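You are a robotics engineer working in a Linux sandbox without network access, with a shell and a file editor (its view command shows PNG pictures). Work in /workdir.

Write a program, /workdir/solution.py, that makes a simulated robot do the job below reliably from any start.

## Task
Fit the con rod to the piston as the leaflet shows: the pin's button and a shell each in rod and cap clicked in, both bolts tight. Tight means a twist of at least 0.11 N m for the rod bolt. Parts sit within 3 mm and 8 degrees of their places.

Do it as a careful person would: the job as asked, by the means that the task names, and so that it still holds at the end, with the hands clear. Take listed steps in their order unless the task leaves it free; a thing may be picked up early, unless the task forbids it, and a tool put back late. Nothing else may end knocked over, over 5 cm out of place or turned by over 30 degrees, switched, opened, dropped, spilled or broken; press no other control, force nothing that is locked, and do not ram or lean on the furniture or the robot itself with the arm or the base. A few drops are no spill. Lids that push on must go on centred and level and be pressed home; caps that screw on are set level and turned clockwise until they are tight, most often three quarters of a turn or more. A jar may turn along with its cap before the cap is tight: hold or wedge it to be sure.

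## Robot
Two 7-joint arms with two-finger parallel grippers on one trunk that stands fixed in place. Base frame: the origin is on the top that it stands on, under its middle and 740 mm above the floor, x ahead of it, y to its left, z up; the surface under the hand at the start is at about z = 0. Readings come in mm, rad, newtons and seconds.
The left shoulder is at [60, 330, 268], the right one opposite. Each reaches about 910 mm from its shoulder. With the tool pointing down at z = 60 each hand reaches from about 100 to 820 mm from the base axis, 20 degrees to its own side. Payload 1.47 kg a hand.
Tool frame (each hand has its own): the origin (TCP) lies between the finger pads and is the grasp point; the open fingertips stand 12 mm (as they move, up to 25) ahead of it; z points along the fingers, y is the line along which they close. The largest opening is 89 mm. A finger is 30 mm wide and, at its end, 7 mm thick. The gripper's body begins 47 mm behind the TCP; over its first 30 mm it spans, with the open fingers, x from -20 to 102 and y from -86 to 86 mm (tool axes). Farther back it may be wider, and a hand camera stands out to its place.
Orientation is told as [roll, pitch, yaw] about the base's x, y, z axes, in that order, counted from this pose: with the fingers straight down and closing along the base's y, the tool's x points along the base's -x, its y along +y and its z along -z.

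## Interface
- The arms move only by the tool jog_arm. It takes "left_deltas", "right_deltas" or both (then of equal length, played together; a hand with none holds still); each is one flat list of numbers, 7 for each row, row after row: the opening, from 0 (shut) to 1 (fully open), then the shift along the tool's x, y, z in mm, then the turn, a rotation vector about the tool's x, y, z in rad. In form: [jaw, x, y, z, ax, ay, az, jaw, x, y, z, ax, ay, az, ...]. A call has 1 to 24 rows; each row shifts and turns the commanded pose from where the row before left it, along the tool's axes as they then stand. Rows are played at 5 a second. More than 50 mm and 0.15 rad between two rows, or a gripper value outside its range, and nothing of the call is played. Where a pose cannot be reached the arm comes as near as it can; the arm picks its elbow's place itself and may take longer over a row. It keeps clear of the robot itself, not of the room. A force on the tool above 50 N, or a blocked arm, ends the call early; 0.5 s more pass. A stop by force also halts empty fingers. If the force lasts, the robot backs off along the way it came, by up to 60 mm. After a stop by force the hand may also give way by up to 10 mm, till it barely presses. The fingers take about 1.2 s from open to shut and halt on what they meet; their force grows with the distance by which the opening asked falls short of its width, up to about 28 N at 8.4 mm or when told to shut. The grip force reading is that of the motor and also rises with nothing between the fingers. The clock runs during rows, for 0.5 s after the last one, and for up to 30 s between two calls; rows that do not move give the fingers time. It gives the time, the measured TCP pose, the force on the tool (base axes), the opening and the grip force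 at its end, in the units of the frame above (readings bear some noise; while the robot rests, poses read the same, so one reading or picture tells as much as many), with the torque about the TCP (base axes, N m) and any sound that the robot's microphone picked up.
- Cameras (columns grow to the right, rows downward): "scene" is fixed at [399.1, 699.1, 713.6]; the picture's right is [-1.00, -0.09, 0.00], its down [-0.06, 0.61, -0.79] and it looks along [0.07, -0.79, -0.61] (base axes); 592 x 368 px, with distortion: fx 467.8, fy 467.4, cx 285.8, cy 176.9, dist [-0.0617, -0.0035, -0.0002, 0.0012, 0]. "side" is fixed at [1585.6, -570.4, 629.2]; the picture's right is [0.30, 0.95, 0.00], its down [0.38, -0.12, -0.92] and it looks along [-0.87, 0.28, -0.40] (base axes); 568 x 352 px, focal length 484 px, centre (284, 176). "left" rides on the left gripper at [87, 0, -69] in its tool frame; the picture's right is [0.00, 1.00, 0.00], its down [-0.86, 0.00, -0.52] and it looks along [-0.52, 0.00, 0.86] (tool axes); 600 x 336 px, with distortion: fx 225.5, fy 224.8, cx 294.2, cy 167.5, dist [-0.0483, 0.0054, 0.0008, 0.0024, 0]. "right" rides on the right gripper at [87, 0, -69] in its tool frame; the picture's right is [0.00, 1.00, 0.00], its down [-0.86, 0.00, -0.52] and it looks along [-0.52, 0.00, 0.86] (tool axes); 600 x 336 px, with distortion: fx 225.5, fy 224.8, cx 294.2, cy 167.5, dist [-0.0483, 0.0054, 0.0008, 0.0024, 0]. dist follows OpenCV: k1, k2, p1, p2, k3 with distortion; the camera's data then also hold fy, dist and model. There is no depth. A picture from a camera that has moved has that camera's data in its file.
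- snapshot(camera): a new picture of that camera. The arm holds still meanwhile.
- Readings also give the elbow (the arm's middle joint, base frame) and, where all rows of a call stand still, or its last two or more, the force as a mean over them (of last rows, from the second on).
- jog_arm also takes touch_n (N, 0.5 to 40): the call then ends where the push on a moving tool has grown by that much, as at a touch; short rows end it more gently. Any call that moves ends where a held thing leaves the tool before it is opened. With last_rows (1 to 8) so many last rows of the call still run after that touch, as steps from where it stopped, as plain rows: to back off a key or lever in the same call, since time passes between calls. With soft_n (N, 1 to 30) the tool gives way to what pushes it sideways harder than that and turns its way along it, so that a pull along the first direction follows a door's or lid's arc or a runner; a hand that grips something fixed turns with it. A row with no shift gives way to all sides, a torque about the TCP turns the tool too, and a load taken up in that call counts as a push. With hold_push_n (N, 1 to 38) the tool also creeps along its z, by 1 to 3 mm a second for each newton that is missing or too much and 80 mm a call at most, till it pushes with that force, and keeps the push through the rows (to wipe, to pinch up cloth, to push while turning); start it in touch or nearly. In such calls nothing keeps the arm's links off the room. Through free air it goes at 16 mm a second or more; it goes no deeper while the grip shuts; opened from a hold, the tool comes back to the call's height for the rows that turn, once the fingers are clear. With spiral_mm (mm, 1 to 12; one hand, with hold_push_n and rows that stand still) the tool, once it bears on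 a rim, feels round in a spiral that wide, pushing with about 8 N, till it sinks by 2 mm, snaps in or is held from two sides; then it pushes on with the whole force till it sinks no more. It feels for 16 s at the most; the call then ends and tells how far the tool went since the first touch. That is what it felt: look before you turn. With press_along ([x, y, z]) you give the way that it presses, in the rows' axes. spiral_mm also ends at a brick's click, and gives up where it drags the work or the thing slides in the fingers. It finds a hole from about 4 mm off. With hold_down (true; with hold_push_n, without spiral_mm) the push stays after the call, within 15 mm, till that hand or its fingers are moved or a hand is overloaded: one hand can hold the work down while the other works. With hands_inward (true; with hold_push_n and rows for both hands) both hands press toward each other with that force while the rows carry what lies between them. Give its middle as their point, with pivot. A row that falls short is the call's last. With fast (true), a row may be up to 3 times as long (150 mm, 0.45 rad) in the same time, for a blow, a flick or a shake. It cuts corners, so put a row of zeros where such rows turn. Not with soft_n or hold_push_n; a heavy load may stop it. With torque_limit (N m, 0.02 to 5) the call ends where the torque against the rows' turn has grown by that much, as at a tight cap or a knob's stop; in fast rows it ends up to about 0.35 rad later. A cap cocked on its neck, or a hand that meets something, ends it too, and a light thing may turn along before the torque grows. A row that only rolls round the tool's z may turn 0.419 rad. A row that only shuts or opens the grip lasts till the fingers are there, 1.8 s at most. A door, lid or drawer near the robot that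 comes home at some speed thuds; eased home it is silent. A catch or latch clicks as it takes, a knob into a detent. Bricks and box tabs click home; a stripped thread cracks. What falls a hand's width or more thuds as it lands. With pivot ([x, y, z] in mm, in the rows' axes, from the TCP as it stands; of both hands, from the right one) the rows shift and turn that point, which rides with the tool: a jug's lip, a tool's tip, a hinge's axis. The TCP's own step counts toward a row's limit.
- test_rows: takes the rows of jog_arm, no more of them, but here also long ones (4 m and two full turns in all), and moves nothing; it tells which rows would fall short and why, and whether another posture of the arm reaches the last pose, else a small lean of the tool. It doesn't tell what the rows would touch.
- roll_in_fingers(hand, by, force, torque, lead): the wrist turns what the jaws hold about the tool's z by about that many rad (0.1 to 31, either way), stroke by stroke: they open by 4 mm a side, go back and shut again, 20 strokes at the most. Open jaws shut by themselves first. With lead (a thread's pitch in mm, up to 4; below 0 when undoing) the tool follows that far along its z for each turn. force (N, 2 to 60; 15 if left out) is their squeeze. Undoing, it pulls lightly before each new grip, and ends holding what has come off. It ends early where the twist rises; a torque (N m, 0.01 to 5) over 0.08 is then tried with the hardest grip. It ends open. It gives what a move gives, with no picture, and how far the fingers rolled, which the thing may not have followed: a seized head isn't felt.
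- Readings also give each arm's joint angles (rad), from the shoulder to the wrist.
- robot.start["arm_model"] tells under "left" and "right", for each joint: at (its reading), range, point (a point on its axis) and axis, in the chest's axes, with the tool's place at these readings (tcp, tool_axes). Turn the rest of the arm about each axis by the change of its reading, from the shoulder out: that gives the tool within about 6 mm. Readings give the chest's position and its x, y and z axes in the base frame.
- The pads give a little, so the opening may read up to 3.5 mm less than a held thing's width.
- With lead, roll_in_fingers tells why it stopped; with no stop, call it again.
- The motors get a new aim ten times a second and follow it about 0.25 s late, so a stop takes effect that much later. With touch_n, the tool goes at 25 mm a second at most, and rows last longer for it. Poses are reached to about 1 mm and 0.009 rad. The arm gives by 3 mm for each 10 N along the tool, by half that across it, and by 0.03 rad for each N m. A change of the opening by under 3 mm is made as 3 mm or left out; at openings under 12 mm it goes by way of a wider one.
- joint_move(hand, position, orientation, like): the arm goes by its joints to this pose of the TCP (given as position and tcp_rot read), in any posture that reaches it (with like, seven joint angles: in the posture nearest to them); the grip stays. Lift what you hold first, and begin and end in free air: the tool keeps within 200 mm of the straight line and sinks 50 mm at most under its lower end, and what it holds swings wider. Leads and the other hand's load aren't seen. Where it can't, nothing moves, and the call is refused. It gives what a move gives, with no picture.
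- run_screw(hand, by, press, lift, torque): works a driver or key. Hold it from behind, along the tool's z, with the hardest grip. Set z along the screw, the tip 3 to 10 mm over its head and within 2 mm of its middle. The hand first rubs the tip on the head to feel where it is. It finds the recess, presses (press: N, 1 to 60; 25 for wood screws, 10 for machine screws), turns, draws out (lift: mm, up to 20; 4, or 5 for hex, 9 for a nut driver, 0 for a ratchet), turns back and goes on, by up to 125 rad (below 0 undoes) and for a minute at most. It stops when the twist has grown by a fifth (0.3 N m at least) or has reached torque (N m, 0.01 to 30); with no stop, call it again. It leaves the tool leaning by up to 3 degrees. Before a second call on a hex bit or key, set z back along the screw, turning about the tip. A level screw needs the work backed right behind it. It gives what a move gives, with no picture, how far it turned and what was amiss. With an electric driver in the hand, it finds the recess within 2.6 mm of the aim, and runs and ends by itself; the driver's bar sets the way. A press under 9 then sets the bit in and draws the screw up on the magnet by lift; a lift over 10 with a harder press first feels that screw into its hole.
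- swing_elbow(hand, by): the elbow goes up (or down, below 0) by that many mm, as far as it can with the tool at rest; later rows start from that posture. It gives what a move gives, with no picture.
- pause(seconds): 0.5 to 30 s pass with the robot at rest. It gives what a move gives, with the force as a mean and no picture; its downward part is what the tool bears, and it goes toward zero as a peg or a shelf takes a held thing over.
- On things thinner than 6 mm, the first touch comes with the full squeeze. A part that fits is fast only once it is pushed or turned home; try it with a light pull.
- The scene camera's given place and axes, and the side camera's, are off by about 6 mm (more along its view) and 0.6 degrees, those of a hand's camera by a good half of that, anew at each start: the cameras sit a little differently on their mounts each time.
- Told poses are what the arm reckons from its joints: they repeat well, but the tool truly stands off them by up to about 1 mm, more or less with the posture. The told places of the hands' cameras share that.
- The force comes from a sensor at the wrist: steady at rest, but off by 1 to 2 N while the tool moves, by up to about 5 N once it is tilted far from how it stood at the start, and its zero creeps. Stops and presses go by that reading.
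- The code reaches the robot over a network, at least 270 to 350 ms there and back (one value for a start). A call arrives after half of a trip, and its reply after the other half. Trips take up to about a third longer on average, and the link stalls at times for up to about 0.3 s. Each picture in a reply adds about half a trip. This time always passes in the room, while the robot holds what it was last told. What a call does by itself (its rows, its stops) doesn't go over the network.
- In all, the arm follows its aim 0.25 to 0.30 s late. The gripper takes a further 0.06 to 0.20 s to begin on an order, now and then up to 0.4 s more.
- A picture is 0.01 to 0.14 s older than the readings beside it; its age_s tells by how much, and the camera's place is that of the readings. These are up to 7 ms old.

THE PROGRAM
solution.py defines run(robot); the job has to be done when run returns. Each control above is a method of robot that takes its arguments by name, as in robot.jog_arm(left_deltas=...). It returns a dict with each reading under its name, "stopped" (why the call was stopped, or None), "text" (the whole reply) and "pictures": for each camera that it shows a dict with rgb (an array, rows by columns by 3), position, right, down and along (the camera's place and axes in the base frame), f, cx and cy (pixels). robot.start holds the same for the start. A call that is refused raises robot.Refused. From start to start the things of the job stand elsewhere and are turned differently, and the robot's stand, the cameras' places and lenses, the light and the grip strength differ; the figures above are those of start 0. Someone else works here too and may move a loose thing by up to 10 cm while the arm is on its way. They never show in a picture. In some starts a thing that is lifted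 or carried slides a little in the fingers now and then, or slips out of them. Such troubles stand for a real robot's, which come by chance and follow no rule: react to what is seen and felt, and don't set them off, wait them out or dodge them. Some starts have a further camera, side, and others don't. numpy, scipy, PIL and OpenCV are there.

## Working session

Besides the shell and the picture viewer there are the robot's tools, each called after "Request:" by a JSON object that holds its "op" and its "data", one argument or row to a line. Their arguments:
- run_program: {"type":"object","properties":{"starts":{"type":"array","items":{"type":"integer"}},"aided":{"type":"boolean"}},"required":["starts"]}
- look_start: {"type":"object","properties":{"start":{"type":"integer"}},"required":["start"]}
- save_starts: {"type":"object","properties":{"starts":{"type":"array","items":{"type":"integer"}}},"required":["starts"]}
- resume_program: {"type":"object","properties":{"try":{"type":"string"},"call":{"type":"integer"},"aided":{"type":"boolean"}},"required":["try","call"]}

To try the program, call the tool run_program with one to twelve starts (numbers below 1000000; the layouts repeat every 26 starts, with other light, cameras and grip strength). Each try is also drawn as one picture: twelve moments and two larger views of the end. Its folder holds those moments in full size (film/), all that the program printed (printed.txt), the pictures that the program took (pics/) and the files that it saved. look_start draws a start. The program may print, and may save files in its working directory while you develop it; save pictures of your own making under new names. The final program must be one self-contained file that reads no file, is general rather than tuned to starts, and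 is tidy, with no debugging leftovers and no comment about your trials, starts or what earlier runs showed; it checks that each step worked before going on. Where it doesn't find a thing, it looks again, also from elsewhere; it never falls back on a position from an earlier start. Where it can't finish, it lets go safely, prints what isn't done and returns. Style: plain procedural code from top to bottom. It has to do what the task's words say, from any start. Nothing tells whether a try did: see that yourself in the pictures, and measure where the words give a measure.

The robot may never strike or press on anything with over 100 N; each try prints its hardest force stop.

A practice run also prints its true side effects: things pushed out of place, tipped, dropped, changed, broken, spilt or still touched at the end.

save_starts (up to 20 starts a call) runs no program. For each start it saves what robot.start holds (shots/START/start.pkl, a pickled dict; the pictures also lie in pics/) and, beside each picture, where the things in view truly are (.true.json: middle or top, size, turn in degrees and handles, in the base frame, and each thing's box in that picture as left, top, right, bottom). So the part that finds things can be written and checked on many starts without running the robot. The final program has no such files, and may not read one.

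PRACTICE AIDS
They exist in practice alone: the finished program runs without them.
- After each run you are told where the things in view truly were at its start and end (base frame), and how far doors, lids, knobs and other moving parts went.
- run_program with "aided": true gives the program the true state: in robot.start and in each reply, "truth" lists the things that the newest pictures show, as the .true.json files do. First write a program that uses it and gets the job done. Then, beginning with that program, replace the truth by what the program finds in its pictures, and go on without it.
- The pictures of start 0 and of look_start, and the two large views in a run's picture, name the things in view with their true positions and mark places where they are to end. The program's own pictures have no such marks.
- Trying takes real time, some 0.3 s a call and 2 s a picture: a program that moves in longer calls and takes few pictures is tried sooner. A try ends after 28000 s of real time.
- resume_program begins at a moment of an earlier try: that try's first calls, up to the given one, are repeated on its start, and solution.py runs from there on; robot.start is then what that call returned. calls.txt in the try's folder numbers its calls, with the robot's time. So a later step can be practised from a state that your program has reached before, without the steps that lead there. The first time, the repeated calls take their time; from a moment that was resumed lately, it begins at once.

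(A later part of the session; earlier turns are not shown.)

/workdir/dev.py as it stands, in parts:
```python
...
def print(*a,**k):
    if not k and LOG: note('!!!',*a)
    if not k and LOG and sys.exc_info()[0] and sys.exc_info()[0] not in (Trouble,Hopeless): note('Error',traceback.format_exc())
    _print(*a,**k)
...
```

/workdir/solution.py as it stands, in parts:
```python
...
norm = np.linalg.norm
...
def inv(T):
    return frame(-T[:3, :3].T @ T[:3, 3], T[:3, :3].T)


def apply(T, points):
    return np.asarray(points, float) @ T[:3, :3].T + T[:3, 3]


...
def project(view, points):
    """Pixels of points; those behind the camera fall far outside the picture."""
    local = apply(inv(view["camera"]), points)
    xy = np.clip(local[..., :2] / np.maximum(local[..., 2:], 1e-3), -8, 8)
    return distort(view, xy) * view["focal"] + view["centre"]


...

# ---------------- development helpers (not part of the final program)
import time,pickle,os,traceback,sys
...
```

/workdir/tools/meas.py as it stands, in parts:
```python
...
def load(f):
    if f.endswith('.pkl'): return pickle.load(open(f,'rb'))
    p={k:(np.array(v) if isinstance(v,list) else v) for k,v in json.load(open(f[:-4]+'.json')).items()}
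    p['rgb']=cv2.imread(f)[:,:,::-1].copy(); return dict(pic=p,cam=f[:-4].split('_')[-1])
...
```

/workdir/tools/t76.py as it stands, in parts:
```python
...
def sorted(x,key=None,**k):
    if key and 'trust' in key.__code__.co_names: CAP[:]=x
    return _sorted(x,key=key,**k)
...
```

Request:
{"op": "run_program", "data": {
  "starts": [292,293,294,297,299,301,305,307,308,309,310,311],
  "aided": true
}}

```text
start 292: the program ran to its end; ended at 1263 s after 506 calls; force stops 0; side effects: none; picture: runs/055_start292/film.png
truly, at the start (base frame, mm): con rod middle [644.0, -412.0, 12.0], turned 56.0 degrees; gudgeon pin middle [382.0, -71.0, 26.0], turned 135.0 degrees; rod cap middle [507.0, -602.0, 17.0], turned -39.0 degrees; ring dowel middle [310.0, -107.0, 8.0], turned 98.0 degrees; ring dowel middle [497.0, -136.0, 8.0], turned 121.0 degrees; pin button middle [376.0, -394.0, 10.0], turned 162.0 degrees; copper bearing shell middle [599.0, -558.0, 13.0], turned 94.0 degrees; bright bearing shell middle [637.0, -204.0, 13.0], turned -39.0 degrees; rod bolt middle [562.0, -160.0, 6.0], turned -3.0 degrees; rod bolt middle [278.0, -72.0, 6.0], turned 141.0 degrees; leaflet middle [314.0, -641.0, 133.0], turned 136.0 degrees; slipper piston middle [453.0, -255.0, 45.0], turned 135.0 degrees
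truly, at the end (base frame, mm): con rod middle [452.0, -254.0, 115.0], turned 134.0 degrees; gudgeon pin middle [452.0, -255.0, 54.0], turned 135.0 degrees; rod cap middle [452.0, -254.0, 211.0], turned 134.0 degrees; ring dowel middle [429.0, -230.0, 196.0], turned 82.0 degrees; ring dowel middle [476.0, -279.0, 196.0], turned 77.0 degrees; pin button middle [475.0, -232.0, 54.0], turned 135.0 degrees; copper bearing shell middle [452.0, -254.0, 181.0], turned 135.0 degrees; bright bearing shell middle [452.0, -254.0, 207.0], turned 134.0 degrees; rod bolt middle [476.0, -279.0, 211.0], turned 61.0 degrees; rod bolt middle [429.0, -230.0, 211.0], turned 102.0 degrees; leaflet middle [314.0, -641.0, 133.0], turned 136.0 degrees
the pin: the pin lies otherwise than it seemed; trying again
the pin: the pin lies otherwise than it seemed; trying again
The rod is fitted to the piston.

start 293: the program ran to its end; ended at 1244 s after 499 calls; force stops 0; side effects: none; picture: runs/055_start293/film.png
truly, at the start (base frame, mm): con rod middle [726.0, -318.0, 12.0], turned 41.0 degrees; gudgeon pin middle [382.0, -71.0, 26.0], turned 135.0 degrees; rod cap middle [550.0, -409.0, 17.0], turned 70.0 degrees; ring dowel middle [262.0, -200.0, 8.0], turned 0.0 degrees; ring dowel middle [448.0, -29.0, 8.0], turned -77.0 degrees; pin button middle [349.0, -311.0, 10.0], turned 3.0 degrees; copper bearing shell middle [772.0, -511.0, 13.0], turned -52.0 degrees; bright bearing shell middle [363.0, -436.0, 13.0], turned 3.0 degrees; rod bolt middle [270.0, 103.0, 6.0], turned 36.0 degrees; rod bolt middle [188.0, 8.0, 6.0], turned -122.0 degrees; slipper piston middle [453.0, -255.0, 45.0], turned 135.0 degrees; leaflet middle [363.0, -703.0, 133.0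], turned 127.0 degrees
truly, at the end (base frame, mm): con rod middle [452.0, -254.0, 115.0], turned 134.0 degrees; gudgeon pin middle [453.0, -254.0, 53.0], turned 135.0 degrees; rod cap middle [452.0, -254.0, 211.0], turned -46.0 degrees; ring dowel middle [476.0, -279.0, 196.0], turned 62.0 degrees; ring dowel middle [428.0, -230.0, 196.0], turned -82.0 degrees; pin button middle [476.0, -232.0, 54.0], turned -45.0 degrees; copper bearing shell middle [452.0, -254.0, 181.0], turned -46.0 degrees; bright bearing shell middle [452.0, -254.0, 207.0], turned -46.0 degrees; rod bolt middle [476.0, -279.0, 211.0], turned 100.0 degrees; rod bolt middle [428.0, -230.0, 211.0], turned 125.0 degrees; leaflet middle [363.0, -703.0, 133.0], turned 127.0 degrees
The rod is fitted to the piston.

start 294: the program ran to its end; ended at 1310 s after 524 calls; force stops 0; side effects: none; picture: runs/055_start294/film.png
truly, at the start (base frame, mm): con rod middle [625.0, -278.0, 12.0], turned 75.0 degrees; gudgeon pin middle [312.0, 0.0, 26.0], turned 135.0 degrees; rod cap middle [533.0, -128.0, 17.0], turned -148.0 degrees; ring dowel middle [220.0, 27.0, 8.0], turned 87.0 degrees; ring dowel middle [214.0, -203.0, 8.0], turned 64.0 degrees; pin button middle [367.0, -37.0, 10.0], turned 159.0 degrees; copper bearing shell middle [544.0, -530.0, 13.0], turned 41.0 degrees; bright bearing shell middle [559.0, -379.0, 13.0], turned 9.0 degrees; rod bolt middle [462.0, -30.0, 6.0], turned -54.0 degrees; rod bolt middle [28.0, -102.0, 7.0], turned -4.0 degrees; leaflet middle [357.0, -619.0, 133.0], turned 132.0 degrees; slipper piston middle [382.0, -184.0, 45.0], turned 135.0 degrees
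truly, at the end (base frame, mm): con rod middle [382.0, -184.0, 115.0], turned -45.0 degrees; gudgeon pin middle [382.0, -184.0, 53.0], turned 135.0 degrees; rod cap middle [382.0, -184.0, 211.0], turned 135.0 degrees; pin button middle [404.0, -161.0, 54.0], turned -45.0 degrees; copper bearing shell middle [382.0, -184.0, 181.0], turned 135.0 degrees; bright bearing shell middle [382.0, -184.0, 207.0], turned -45.0 degrees; rod bolt middle [406.0, -208.0, 211.0], turned 66.0 degrees; rod bolt middle [358.0, -160.0, 211.0], turned 97.0 degrees; leaflet middle [357.0, -619.0, 133.0], turned 132.0 degrees
The rod is fitted to the piston.

start 297: the program ran to its end; ended at 1738 s after 776 calls; force stops 0; side effects: none; picture: runs/055_start297/film.png
truly, at the start (base frame, mm): con rod middle [163.0, -22.0, 12.0], turned 177.0 degrees; gudgeon pin middle [130.0, -429.0, 26.0], turned -90.0 degrees; rod cap middle [316.0, -219.0, 17.0], turned 109.0 degrees; ring dowel middle [27.0, -530.0, 8.0], turned -118.0 degrees; ring dowel middle [191.0, -606.0, 8.0], turned -100.0 degrees; pin button middle [286.0, -645.0, 10.0], turned 150.0 degrees; copper bearing shell middle [297.0, 17.0, 13.0], turned 23.0 degrees; bright bearing shell middle [219.0, 105.0, 13.0], turned -79.0 degrees; rod bolt middle [321.0, -406.0, 6.0], turned 91.0 degrees; rod bolt middle [410.0, -397.0, 6.0], turned 71.0 degrees; leaflet middle [532.0, -86.0, 133.0], turned -110.0 degrees; slipper piston middle [210.0, -250.0, 45.0], turned -90.0 degrees
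truly, at the end (base frame, mm): con rod middle [210.0, -250.0, 115.0], turned -91.0 degrees; gudgeon pin middle [210.0, -250.0, 53.0], turned 90.0 degrees; rod cap middle [210.0, -250.0, 211.0], turned 89.0 degrees; ring dowel middle [210.0, -284.0, 196.0], turned -57.0 degrees; ring dowel middle [210.0, -215.0, 196.0], turned -46.0 degrees; pin button middle [178.0, -250.0, 54.0], turned 90.0 degrees; copper bearing shell middle [210.0, -250.0, 181.0], turned -90.0 degrees; bright bearing shell middle [210.0, -250.0, 207.0], turned 89.0 degrees; rod bolt middle [210.0, -216.0, 211.0], turned -70.0 degrees; rod bolt middle [209.0, -284.0, 211.0], turned -92.0 degrees
the rod in the piston: the rod is not where it was; trying again
the rod in the piston: the rod is not where it was; trying again
the rod in the piston: the rod is not where it was; trying again
the rod in the piston: the rod is not where it was; trying again
the rod in the piston: the rod lay where no hand could take it; trying again
The rod is fitted to the piston.

start 299: the program ran to its end; ended at 3339 s after 1664 calls; force stops 0; side effects: none; picture: runs/055_start299/film.png
truly, at the start (base frame, mm): con rod middle [666.0, -241.0, 12.0], turned 31.0 degrees; gudgeon pin middle [312.0, 0.0, 26.0], turned 135.0 degrees; rod cap middle [377.0, -348.0, 17.0], turned -173.0 degrees; ring dowel middle [234.0, -258.0, 8.0], turned 28.0 degrees; ring dowel middle [100.0, -96.0, 8.0], turned -169.0 degrees; pin button middle [312.0, -99.0, 9.0], turned -96.0 degrees; copper bearing shell middle [784.0, -334.0, 13.0], turned -167.0 degrees; bright bearing shell middle [452.0, -84.0, 13.0], turned -42.0 degrees; rod bolt middle [157.0, -139.0, 6.0], turned 91.0 degrees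; rod bolt middle [279.0, 174.0, 6.0], turned 159.0 degrees; leaflet middle [323.0, -609.0, 133.0], turned 114.0 degrees; slipper piston middle [382.0, -184.0, 45.0], turned 135.0 degrees
truly, at the end (base frame, mm): con rod middle [381.0, -184.0, 115.0], turned -45.0 degrees; gudgeon pin middle [381.0, -184.0, 53.0], turned 135.0 degrees; rod cap middle [377.0, -348.0, 17.0], turned -173.0 degrees; ring dowel middle [405.0, -208.0, 196.0], turned 150.0 degrees; ring dowel middle [7.0, -63.0, 8.0], turned -162.0 degrees; pin button middle [404.0, -161.0, 54.0], turned -45.0 degrees; copper bearing shell middle [784.0, -334.0, 13.0], turned -167.0 degrees; bright bearing shell middle [452.0, -84.0, 13.0], turned -42.0 degrees; rod bolt middle [157.0, -139.0, 6.0], turned 91.0 degrees; rod bolt middle [279.0, 174.0, 6.0], turned 159.0 degrees; leaflet middle [323.0, -609.0, 133.0], turned 114.0 degrees
the pin's button: the button lies otherwise than it seemed; trying again
the pin's button: the button has left the fingers; trying again
a view is left out: the right arm was stopped on its way
the pin's button: the button lay where no hand could take it; trying again
the pin's button: the button lay where no hand could take it; trying again
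the first dowel: the dowel is not where it was; trying again
the first dowel: the dowel lay where no hand could take it; trying again
the first dowel: the dowel lay where no hand could take it; trying again
a view is left out: the right arm found no way
the second dowel: the dowel lay where no hand could take it; trying again
the second dowel: the dowel lay where no hand could take it; trying again
the second dowel: the dowel lay where no hand could take it; trying again
the second dowel: the dowel is not where it was; trying again
the second dowel: the dowel lay where no hand could take it; trying again
the second dowel: the dowel lay where no hand could take it; trying again
the second dowel: the dowel is not where it was; trying again
the second dowel: the dowel lay where no hand could take it; trying again
the second dowel: the dowel lay where no hand could take it; trying again
the second dowel: the dowel lay where no hand could take it; trying again
the second dowel: the dowel lay where no hand could take it; trying again
the second dowel: the right arm found no way; trying again
the second dowel: the dowel is not where it was; trying again
the second dowel: the dowel lay where no hand could take it; trying again
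the second dowel: the dowel lay where no hand could take it; trying again
the second dowel: the right arm found no way; trying again
the second dowel: the dowel is not where it was; trying again
the second dowel: the dowel lay where no hand could take it; trying again
the second dowel: the dowel is not where it was; trying again
the second dowel: the dowel lay where no hand could take it; trying again
Stopped: it failed too often. Not done: the second dowel, the shell in the rod, the shell in the cap, the cap on the rod, the first bolt, the second bolt, tightening the first bolt, tightening the second bolt

start 301: the program ran to its end; ended at 1453 s after 576 calls; force stops 0; side effects: none; picture: runs/055_start301/film.png
truly, at the start (base frame, mm): con rod middle [70.0, 151.0, 12.0], turned 151.0 degrees; gudgeon pin middle [80.0, -179.0, 26.0], turned -90.0 degrees; rod cap middle [265.0, -110.0, 17.0], turned 63.0 degrees; ring dowel middle [115.0, -128.0, 8.0], turned -86.0 degrees; ring dowel middle [160.0, -161.0, 8.0], turned 74.0 degrees; pin button middle [153.0, -272.0, 10.0], turned -86.0 degrees; copper bearing shell middle [274.0, 68.0, 13.0], turned -160.0 degrees; bright bearing shell middle [285.0, 372.0, 13.0], turned 178.0 degrees; rod bolt middle [304.0, -24.0, 6.0], turned 95.0 degrees; rod bolt middle [42.0, -113.0, 6.0], turned 147.0 degrees; leaflet middle [456.0, 341.0, 133.0], turned -85.0 degrees; parts carton middle [580.0, -440.0, 35.0], turned -93.0 degrees; slipper piston middle [160.0, 0.0, 45.0], turned -90.0 degrees
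truly, at the end (base frame, mm): con rod middle [160.0, 0.0, 115.0], turned -90.0 degrees; gudgeon pin middle [160.0, 0.0, 53.0], turned 90.0 degrees; rod cap middle [159.0, 0.0, 211.0], turned -90.0 degrees; ring dowel middle [159.0, -34.0, 196.0], turned -56.0 degrees; ring dowel middle [159.0, 34.0, 196.0], turned 94.0 degrees; pin button middle [128.0, 0.0, 54.0], turned -91.0 degrees; copper bearing shell middle [160.0, 0.0, 181.0], turned -90.0 degrees; bright bearing shell middle [159.0, 0.0, 207.0], turned -90.0 degrees; rod bolt middle [160.0, 34.0, 211.0], turned -32.0 degrees; rod bolt middle [160.0, -34.0, 211.0], turned -60.0 degrees
The rod is fitted to the piston.

start 305: the program ran to its end; ended at 1412 s after 593 calls; force stops 0; side effects: none; picture: runs/055_start305/film.png
truly, at the start (base frame, mm): con rod middle [186.0, 184.0, 12.0], turned -159.0 degrees; gudgeon pin middle [130.0, -229.0, 26.0], turned -90.0 degrees; rod cap middle [352.0, -3.0, 17.0], turned -11.0 degrees; ring dowel middle [150.0, -401.0, 8.0], turned -124.0 degrees; ring dowel middle [296.0, -218.0, 8.0], turned -23.0 degrees; pin button middle [380.0, 67.0, 10.0], turned -57.0 degrees; copper bearing shell middle [103.0, 10.0, 13.0], turned -160.0 degrees; bright bearing shell middle [303.0, 126.0, 13.0], turned -102.0 degrees; rod bolt middle [427.0, -175.0, 6.0], turned -18.0 degrees; rod bolt middle [332.0, -289.0, 6.0], turned 89.0 degrees; leaflet middle [531.0, 211.0, 133.0], turned -85.0 degrees; slipper piston middle [210.0, -50.0, 45.0], turned -90.0 degrees
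truly, at the end (base frame, mm): con rod middle [210.0, -50.0, 115.0], turned -90.0 degrees; gudgeon pin middle [210.0, -50.0, 53.0], turned 90.0 degrees; rod cap middle [209.0, -50.0, 211.0], turned -90.0 degrees; pin button middle [177.0, -50.0, 54.0], turned 90.0 degrees; copper bearing shell middle [210.0, -50.0, 181.0], turned -90.0 degrees; bright bearing shell middle [209.0, -50.0, 207.0], turned -90.0 degrees; rod bolt middle [210.0, -16.0, 211.0], turned -118.0 degrees; rod bolt middle [210.0, -84.0, 211.0], turned -27.0 degrees
the second dowel: the fingers did not get hold of the dowel; trying again
the second dowel: the dowel lies otherwise than it seemed; trying again
The rod is fitted to the piston.

start 307: the program ran to its end; ended at 2584 s after 1333 calls; force stops 0; side effects: none; picture: runs/055_start307/film.png
truly, at the start (base frame, mm): con rod middle [40.0, 494.0, 12.0], turned -157.0 degrees; gudgeon pin middle [130.0, 71.0, 26.0], turned -90.0 degrees; rod cap middle [324.0, 370.0, 17.0], turned 56.0 degrees; ring dowel middle [75.0, -47.0, 8.0], turned -147.0 degrees; ring dowel middle [342.0, 216.0, 8.0], turned 91.0 degrees; pin button middle [468.0, 114.0, 10.0], turned 16.0 degrees; copper bearing shell middle [242.0, 458.0, 13.0], turned 12.0 degrees; bright bearing shell middle [115.0, 764.0, 13.0], turned -116.0 degrees; rod bolt middle [16.0, 234.0, 6.0], turned -160.0 degrees; rod bolt middle [267.0, 122.0, 6.0], turned 131.0 degrees; slipper piston middle [210.0, 250.0, 45.0], turned -90.0 degrees
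truly, at the end (base frame, mm): con rod middle [210.0, 250.0, 115.0], turned -89.0 degrees; rod cap middle [324.0, 370.0, 17.0], turned 56.0 degrees; ring dowel middle [19.0, -61.0, 8.0], turned -147.0 degrees; ring dowel middle [209.0, 284.0, 196.0], turned 122.0 degrees; pin button middle [178.0, 250.0, 54.0], turned 90.0 degrees; copper bearing shell middle [242.0, 458.0, 13.0], turned 12.0 degrees; bright bearing shell middle [115.0, 764.0, 13.0], turned -116.0 degrees; rod bolt middle [16.0, 234.0, 6.0], turned -160.0 degrees; rod bolt middle [267.0, 122.0, 6.0], turned 131.0 degrees
the second dowel: the dowel lay where no hand could take it; trying again
the second dowel: the dowel lay where no hand could take it; trying again
the second dowel: the dowel lay where no hand could take it; trying again
the second dowel: the dowel lay where no hand could take it; trying again
the second dowel: the dowel lay where no hand could take it; trying again
the second dowel: the dowel lay where no hand could take it; trying again
the second dowel: the dowel lay where no hand could take it; trying again
the second dowel: the dowel lay where no hand could take it; trying again
the second dowel: the dowel lay where no hand could take it; trying again
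the second dowel: the dowel lay where no hand could take it; trying again
the second dowel: the dowel lay where no hand could take it; trying again
the second dowel: the dowel lay where no hand could take it; trying again
the second dowel: the dowel lay where no hand could take it; trying again
the second dowel: the dowel lay where no hand could take it; trying again
the second dowel: the dowel lay where no hand could take it; trying again
the second dowel: the dowel lay where no hand could take it; trying again
the second dowel: the dowel lay where no hand could take it; trying again
the second dowel: the dowel lay where no hand could take it; trying again
the second dowel: the dowel lay where no hand could take it; trying again
the second dowel: the dowel lay where no hand could take it; trying again
Stopped: it failed too often. Not done: the second dowel, the shell in the rod, the shell in the cap, the cap on the rod, the first bolt, the second bolt, tightening the first bolt, tightening the second bolt

start 308: the program ran to its end; ended at 1396 s after 557 calls; force stops 0; side effects: none; picture: runs/055_start308/film.png
truly, at the start (base frame, mm): con rod middle [569.0, -136.0, 12.0], turned 52.0 degrees; gudgeon pin middle [241.0, 70.0, 26.0], turned 135.0 degrees; rod cap middle [461.0, -277.0, 17.0], turned 2.0 degrees; ring dowel middle [281.0, 56.0, 8.0], turned 54.0 degrees; ring dowel middle [320.0, 165.0, 8.0], turned 159.0 degrees; pin button middle [-42.0, 75.0, 10.0], turned -115.0 degrees; copper bearing shell middle [704.0, -242.0, 13.0], turned 67.0 degrees; bright bearing shell middle [431.0, -186.0, 13.0], turned 34.0 degrees; rod bolt middle [442.0, 72.0, 6.0], turned 71.0 degrees; rod bolt middle [102.0, 120.0, 6.0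], turned 133.0 degrees; slipper piston middle [311.0, -113.0, 45.0], turned 135.0 degrees; leaflet middle [349.0, -561.0, 133.0], turned 129.0 degrees
truly, at the end (base frame, mm): con rod middle [311.0, -113.0, 115.0], turned -46.0 degrees; gudgeon pin middle [310.0, -114.0, 54.0], turned -45.0 degrees; rod cap middle [311.0, -113.0, 211.0], turned -46.0 degrees; ring dowel middle [335.0, -137.0, 196.0], turned 7.0 degrees; ring dowel middle [287.0, -89.0, 196.0], turned 113.0 degrees; pin button middle [334.0, -91.0, 54.0], turned 135.0 degrees; copper bearing shell middle [311.0, -113.0, 181.0], turned 133.0 degrees; bright bearing shell middle [311.0, -113.0, 207.0], turned -46.0 degrees; rod bolt middle [335.0, -137.0, 211.0], turned -46.0 degrees; rod bolt middle [287.0, -89.0, 211.0], turned 104.0 degrees; leaflet middle [349.0, -561.0, 133.0], turned 129.0 degrees
the pin's button: the button lay where no hand could take it; trying again
the pin's button: the button lies otherwise than it seemed; trying again
the pin's button: the button is out of this posture's reach; trying again
The rod is fitted to the piston.

start 309: the program ran to its end; ended at 1522 s after 667 calls; force stops 0; side effects: none; picture: runs/055_start309/film.png
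truly, at the start (base frame, mm): con rod middle [230.0, 545.0, 12.0], turned -178.0 degrees; gudgeon pin middle [130.0, 171.0, 26.0], turned -90.0 degrees; rod cap middle [106.0, 686.0, 17.0], turned -172.0 degrees; ring dowel middle [76.0, 95.0, 8.0], turned -113.0 degrees; pin button middle [91.0, 458.0, 10.0], turned 49.0 degrees; copper bearing shell middle [318.0, 634.0, 13.0], turned 171.0 degrees; bright bearing shell middle [316.0, 222.0, 13.0], turned 23.0 degrees; rod bolt middle [235.0, 49.0, 8.0], turned 130.0 degrees; rod bolt middle [169.0, 214.0, 6.0], turned 127.0 degrees; parts carton middle [630.0, -90.0, 35.0], turned -93.0 degrees
truly, at the end (base frame, mm): con rod middle [210.0, 350.0, 115.0], turned -90.0 degrees; gudgeon pin middle [210.0, 350.0, 53.0], turned -90.0 degrees; rod cap middle [210.0, 350.0, 211.0], turned 90.0 degrees; ring dowel middle [210.0, 384.0, 196.0], turned -171.0 degrees; pin button middle [178.0, 350.0, 54.0], turned -90.0 degrees; copper bearing shell middle [210.0, 350.0, 181.0], turned -90.0 degrees; bright bearing shell middle [210.0, 350.0, 207.0], turned 90.0 degrees; rod bolt middle [210.0, 316.0, 211.0], turned -76.0 degrees; rod bolt middle [210.0, 384.0, 211.0], turned -70.0 degrees
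the pin: the fingers did not get hold of the pin; trying again
the second dowel: the dowel lay where no hand could take it; trying again
the shell in the rod: the copper shell is not where it was; trying again
The rod is fitted to the piston.

start 310: the program ran to its end; ended at 1416 s after 576 calls; force stops 1, the hardest at 50 N; side effects: none; picture: runs/055_start310/film.png
truly, at the start (base frame, mm): con rod middle [612.0, -382.0, 12.0], turned 33.0 degrees; gudgeon pin middle [312.0, -71.0, 26.0], turned 135.0 degrees; rod cap middle [413.0, -439.0, 17.0], turned 136.0 degrees; ring dowel middle [258.0, -222.0, 8.0], turned 17.0 degrees; ring dowel middle [510.0, -241.0, 8.0], turned -98.0 degrees; pin button middle [311.0, -378.0, 10.0], turned -92.0 degrees; copper bearing shell middle [786.0, -611.0, 13.0], turned 47.0 degrees; bright bearing shell middle [615.0, -195.0, 13.0], turned 51.0 degrees; rod bolt middle [27.0, -140.0, 6.0], turned -86.0 degrees; rod bolt middle [317.0, 41.0, 6.0], turned 117.0 degrees; leaflet middle [373.0, -705.0, 133.0], turned 124.0 degrees; slipper piston middle [382.0, -255.0, 45.0], turned 135.0 degrees
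truly, at the end (base frame, mm): con rod middle [382.0, -254.0, 115.0], turned -46.0 degrees; gudgeon pin middle [382.0, -255.0, 53.0], turned 135.0 degrees; rod cap middle [382.0, -254.0, 211.0], turned -46.0 degrees; ring dowel middle [358.0, -230.0, 196.0], turned -115.0 degrees; pin button middle [404.0, -232.0, 54.0], turned 135.0 degrees; copper bearing shell middle [382.0, -254.0, 181.0], turned -45.0 degrees; bright bearing shell middle [382.0, -254.0, 207.0], turned 134.0 degrees; rod bolt middle [358.0, -230.0, 211.0], turned 102.0 degrees; rod bolt middle [405.0, -279.0, 211.0], turned 93.0 degrees; parts carton middle [-226.0, -240.0, 35.0], turned 132.0 degrees
the shell in the rod: the copper shell is not where it was; trying again
The rod is fitted to the piston.

start 311: the program ran to its end; ended at 1468 s after 617 calls; force stops 0; side effects: none; picture: runs/055_start311/film.png
truly, at the start (base frame, mm): con rod middle [712.0, -304.0, 12.0], turned 42.0 degrees; gudgeon pin middle [382.0, -71.0, 26.0], turned 135.0 degrees; rod cap middle [317.0, -314.0, 17.0], turned 159.0 degrees; ring dowel middle [598.0, -183.0, 8.0], turned -88.0 degrees; ring dowel middle [515.0, -188.0, 8.0], turned 166.0 degrees; pin button middle [370.0, -137.0, 10.0], turned -148.0 degrees; copper bearing shell middle [754.0, -541.0, 13.0], turned 171.0 degrees; bright bearing shell middle [652.0, -596.0, 13.0], turned 167.0 degrees; rod bolt middle [358.0, -187.0, 6.0], turned 128.0 degrees; rod bolt middle [180.0, 4.0, 6.0], turned -47.0 degrees; leaflet middle [423.0, -645.0, 133.0], turned 147.0 degrees; slipper piston middle [453.0, -255.0, 45.0], turned 135.0 degrees
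truly, at the end (base frame, mm): con rod middle [452.0, -254.0, 115.0], turned 134.0 degrees; gudgeon pin middle [453.0, -254.0, 53.0], turned 135.0 degrees; rod cap middle [452.0, -254.0, 211.0], turned 134.0 degrees; ring dowel middle [476.0, -279.0, 196.0], turned -70.0 degrees; ring dowel middle [429.0, -230.0, 196.0], turned 147.0 degrees; pin button middle [476.0, -231.0, 54.0], turned -45.0 degrees; copper bearing shell middle [452.0, -254.0, 181.0], turned 134.0 degrees; bright bearing shell middle [452.0, -254.0, 207.0], turned -46.0 degrees; rod bolt middle [429.0, -230.0, 211.0], turned -167.0 degrees; rod bolt middle [476.0, -279.0, 211.0], turned 95.0 degrees; leaflet middle [423.0, -645.0, 133.0], turned 147.0 degrees
the pin's button: the button has left the fingers; trying again
the first bolt: the bolt lay where no hand could take it; trying again
the second bolt: the bolt lay where no hand could take it; trying again
The rod is fitted to the piston.
```

```bash
cd /workdir; for r in 055_start307 055_start299; do echo == $r; n=$(grep -n "===== 6" runs/$r/log.txt | cut -d: -f1); sed -n "$n,\$p" runs/$r/log.txt | grep -v "joint [lr]\|snapshot\|review" | grep -v "jog_a . .: 2 \[" | head -24 | cut -c1-170; done; python3 - <<'E'
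import pickle,glob
for r in ('055_start307','055_start299'):
    last=None
    for f in sorted(glob.glob(f'/workdir/runs/{r}/views/*.pkl'),key=lambda f:int(f.split('/')[-1][:-4])):
        t=[tuple(x['centre']) for x in pickle.load(open(f,'rb'))['truth'] or [] if x['name']=='ring dowel' and abs(x['centre'][0])<130 and x['centre'][2]<50]
        if t and t!=last: print(r,f[-8:-4],t); last=t
E
```

```text
== 055_start307
===== 6 the second dowel call 236 455s
243 jog_a l l: 5 [83.2 -49.7 52.9] f [-0.7 -0.6 0.5] g 0.0  
244 jog_a l l: 10 touc: 3 [83.0 -49.5 33.6] f [-1.0 -0.8 0.4] g 0.0  
245 jog_a l l: 24 hold: 4 pres: [0.71 0.0 0.71] [154.4 -50.3 27.7] f [-2.1 -1.6 1.6] g 0.0  
246 jog_a l l: 4 [154.1 -49.5 107.5] f [-0.9 -0.7 0.0] g 0.0  
  # drag_clear dowel [ 75. -47.  8.] 11s
!!! the second dowel: the dowel lay where no hand could take it; trying again
  # drag_clear dowel [ 19. -59.  8.] 
!!! the second dowel: the dowel lay where no hand could take it; trying again
  # drag_clear dowel [ 18. -62.  8.] 
!!! the second dowel: the dowel lay where no hand could take it; trying again
  # drag_clear dowel [ 20. -59.  8.] 
!!! the second dowel: the dowel lay where no hand could take it; trying again
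  # drag_clear dowel [ 18. -60.  8.] 
!!! the second dowel: the dowel lay where no hand could take it; trying again
  # drag_clear dowel [ 19. -62.  8.] 
!!! the second dowel: the dowel lay where no hand could take it; trying again
  # drag_clear dowel [ 19. -61.  8.] 
!!! the second dowel: the dowel lay where no hand could take it; trying again
  # drag_clear dowel [ 15. -62.  8.] 
!!! the second dowel: the dowel lay where no hand could take it; trying again
  # drag_clear dowel [ 17. -61.  8.] 
!!! the second dowel: the dowel lay where no hand could take it; trying again
  # drag_clear dowel [ 21. -58.  8.] 
== 055_start299
===== 6 the second dowel call 385 676s
  # drag_clear dowel [ 6. -62.  8.] 
!!! the second dowel: the dowel lay where no hand could take it; trying again
  # drag_clear dowel [ 7. -62.  8.] 
!!! the second dowel: the dowel lay where no hand could take it; trying again
  # drag_clear dowel [ 6. -62.  8.] 
!!! the second dowel: the dowel lay where no hand could take it; trying again
!!! the second dowel: the dowel is not where it was; trying again
  # drag_clear dowel [ 7. -63.  8.] 
!!! the second dowel: the dowel lay where no hand could take it; trying again
  # drag_clear dowel [ 7. -64.  8.] 
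!!! the second dowel: the dowel lay where no hand could take it; trying again
!!! the second dowel: the dowel is not where it was; trying again
  # drag_clear dowel [ 7. -61.  8.] 
!!! the second dowel: the dowel lay where no hand could take it; trying again
  joint_move REFUSED it found no way there; nothing moved [-0.09 -0.79 0.62 2.8 -1.2  1.89 -1.63] [-0.09 -0.79 1.04 2.91 -1.4  2.02 -1.75] [263. 320. 483.]
  # drag_clear dowel [ 6. -63.  8.] 
!!! the second dowel: the dowel lay where no hand could take it; trying again
  # drag_clear dowel [-21. -61.  6.] 
!!! the second dowel: the dowel lay where no hand could take it; trying again
  # drag_clear dowel [ 8. -62.  8.] 
!!! the second dowel: the dowel lay where no hand could take it; trying again
1049 jog_a r r: 10 touc: 6 [284.6 -460.2 488.1] f [0.3 0.8 -1.0] g 31.7  
!!! the second dowel: the right arm found no way; trying again
055_start307 /003 [(75.0, -47.0, 8.0)]
055_start307 /255 [(19.0, -61.0, 8.0)]
055_start299 /003 [(100.0, -96.0, 8.0)]
055_start299 /279 [(27.0, -70.0, 8.0)]
055_start299 /294 [(7.0, -63.0, 8.0)]
```

```bash
cd /workdir && r=055_start299; awk '/===== 5/,/===== 6/' runs/$r/log.txt | grep -v "joint [lr]\|snapshot" | grep -v "jog_a . .: 2 \[" | head -32 | cut -c1-170; awk '/===== 3/,/===== 4/' runs/$r/log.txt | grep -B2 -A1 "stopped on" | cut -c1-260; ls tools | tr '\n' ' '
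```

```text
===== 5 the first dowel call 267 496s
  # review [bol0 59 dow0 48 cap0 25 bol0 25 bri0 25 cop0 25 dow0 12] 
  # identify dowel 0 0.49 [101. -95.  8.] [ 0. 0. -0.] TRUE [-1. -1.2 0.1] tilt 0/0 [0.79 0.79] 
278 jog_a r r: 3 [100.6 -94.7 84.6] f [0.9 -0.3 -0.2] g 28.1  
  # review [bol0 53 cap0 25 bol0 25 bri0 25 cop0 25 dow0 31 dow0 12] 
280 jog_a r r: 3 [100.7 -95.2 144.9] f [0.9 -0.4 0.1] g 28.1  
!!! the first dowel: the dowel is not where it was; trying again
  # drag_clear dowel [ 32. -70.  8.] 
!!! the first dowel: the dowel lay where no hand could take it; trying again
  # review [bol0 48 cap0 25 bol0 25 bri0 25 cop0 25 dow0 12] 
  # review [bol0 64 cap0 25 bol0 25 bri0 25 cop0 25 dow0 30 dow0 12] 
  # drag_clear dowel [ 8. -62.  8.] 
!!! the first dowel: the dowel lay where no hand could take it; trying again
  joint_move REFUSED it found no way there; nothing moved [ 2.13 -0.47 -0.47 2.45 2.69 -0.85 -0.29] [ 2.64 -0.96 -0.25 2.8  2.65 -1.12 -0.31] [ 33. -169. 211.]
  joint_move REFUSED it found no way there; nothing moved [ 2.35 -0.7 -0.34 2.62 2.68 -0.97 -0.32] [ 2.64 -0.96 -0.25 2.8  2.65 -1.12 -0.31] [ 33. -169. 211.]
  joint_move REFUSED it found no way there; nothing moved [ 2.46 -0.83 -0.29 2.71 2.68 -1.04 -0.34] [ 2.64 -0.96 -0.25 2.8  2.65 -1.12 -0.31] [ 33. -169. 211.]
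  joint_move REFUSED it found no way there; nothing moved [ 2.52 -0.9 -0.26 2.75 2.68 -1.07 -0.35] [ 2.64 -0.96 -0.25 2.8  2.65 -1.12 -0.31] [ 33. -169. 211.]
320 jog_a r r: 10 touc: 6 [34.5 -155.9 264.1] f [0.7 -0.3 -0.4] g 88.8  
!!! a view is left out: the right arm found no way
  # review [cap0 25 bol0 25 bol0 25 bri0 25 cop0 25 dow0 12] 
  # review [bol0 44 cap0 25 bol0 25 bri0 25 cop0 25 dow0 20] 
  # review [dow0 55 cap0 25 bol0 25 bol0 25 bri0 25 cop0 25] 
  # identify dowel 0 0.56 [ 235. -257.  8.] [0. 0. 0.] TRUE [-0.8 -0.7 -0.1] tilt 0/0 [0.86 0.86] 
351 jog_a r r: 4 [234.5 -257.3 84.3] f [0.2 -0.1 -0.3] g 27.7  
  # identify dowel 0 0.54 [ 235. -257.  8.] [-0. -0.1 -0.2] TRUE [-0.8 -0.5 0.1] tilt 0/0 [0.8 0.82] 
353 jog_a r r: 1 [234.5 -257.2 84.5] f [0.3 -0.1 -0.2] g 27.7  
354 jog_a r r: 13 touc: 5 [234.8 -257.2 34.7] f [0.7 -0.3 -0.3] g 27.7  
356 jog_a r r: 7 [234.9 -257.3 102.3] f [0.4 -0.1 -0.4] g 11.9  
  # examine dowel [-0.1 -0.1 -0.1 0.1 -0.3 0. ] TRUE [-0.5 1.2 -0.3] tilt 0/0 [0.37 0.4 0.4 0.38] 
  # take dowel right [0] 2.2 20s
  # fetch right 1.1 [ 0.  0.01 -1. ] 101s
  joint_move REFUSED it found no way there; nothing moved [ 1.13 -0.41 -0.88 2.68 2.16 -0.42 -1.06] [ 1.  -0.41 -0.71 2.57 1.58 0.01 -1. ] [ 520. -242. 231.]
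150 joint r [459.9 -103.2 66.9] f [0.7 -0.2 0.0] g 0.0 stopped right hand: the held thing left the tool; the commanded pose is now the measured one dq 0.54
151 joint r [459.9 -103.2 66.9] f [0.7 -0.1 -0.1] g 0.0  dq 0.00
!!! a view is left out: the right arm was stopped on its way
  # review [cap0 25 bol0 25 bol0 25 bri0 25 cop0 25 dow0 25 dow0 25] 
carve.py carve2.py diag.py dry.py dryall.sh ev.sh lg.sh lib.py meas.py mont.py prep.py res.py rv.py scene.py slides.py sub.py t1.py t10.py t11.py t12.py t13.py t14.py t15.py t16.py t17.py t18.py t19.py t2.py t20.py t21.py t22.py t23.py t24.py t25.py t26.py t27.py t3.py t30.py t31.py t4.py t40.py t41.py t42.py t43.py t44.py t45.py t46.py t47.py t48.py t49.py t5.py t50.py t51.py t52.py t53.py t54.py t55.py t56.py t57.py t6.py t60.py t61.py t62.py t63.py t64.py t65.py t66.py t67.py t68.py t69.py t7.py t70.py t71.py t72.py t73.py t74.py t75.py t76.py t77.py t78.py t79.py t8.py t80.py t81.py t82.py t83.py t84.py t85.py t86.py t87.py t88.py t9.py t90.py t91.py t92.py vw.py 
```

```bash
cd /workdir && python3 - <<'E'
import pickle,glob,cv2,numpy as np
exec(open('solution.py').read().split('# ---------------- development')[0])
ims=[]
for r,P in (('055_start307',(19,-61,8)),('055_start299',(7,-63,8))):
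    c=[]
    for f in glob.glob(f'runs/{r}/views/*.pkl'):
        n=int(f.split('/')[-1][:-4])
        if n<300: continue
        v=pickle.load(open(f,'rb'))['view']; px=project(v,np.array(P,float))
        if 90<px[0]<510 and 60<px[1]<190 and apply(inv(v['camera']),P)[2]>0: c.append((norm(v['camera'][:3,3]-P),n,v,px))
    for d,n,v,px in sorted(c,key=lambda e:e[0])[:2]:
        im=cv2.imdecode(v['rgb'],1)[:,:,::-1]; x,y=px.astype(int); im=im[y-60:y+60,x-80:x+80]
        im=cv2.resize((255*(im/255.)**.7).astype(np.uint8),None,fx=3,fy=3,interpolation=cv2.INTER_CUBIC); cv2.putText(im,f'{r[-3:]} {n} {d:.0f}',(5,20),0,.6,(0,255,255),2); ims.append(im)
cv2.imwrite('v/t.png',np.vstack([np.hstack(ims[:2]),np.hstack(ims[2:4])]))
E
```

```text
(no output)
```

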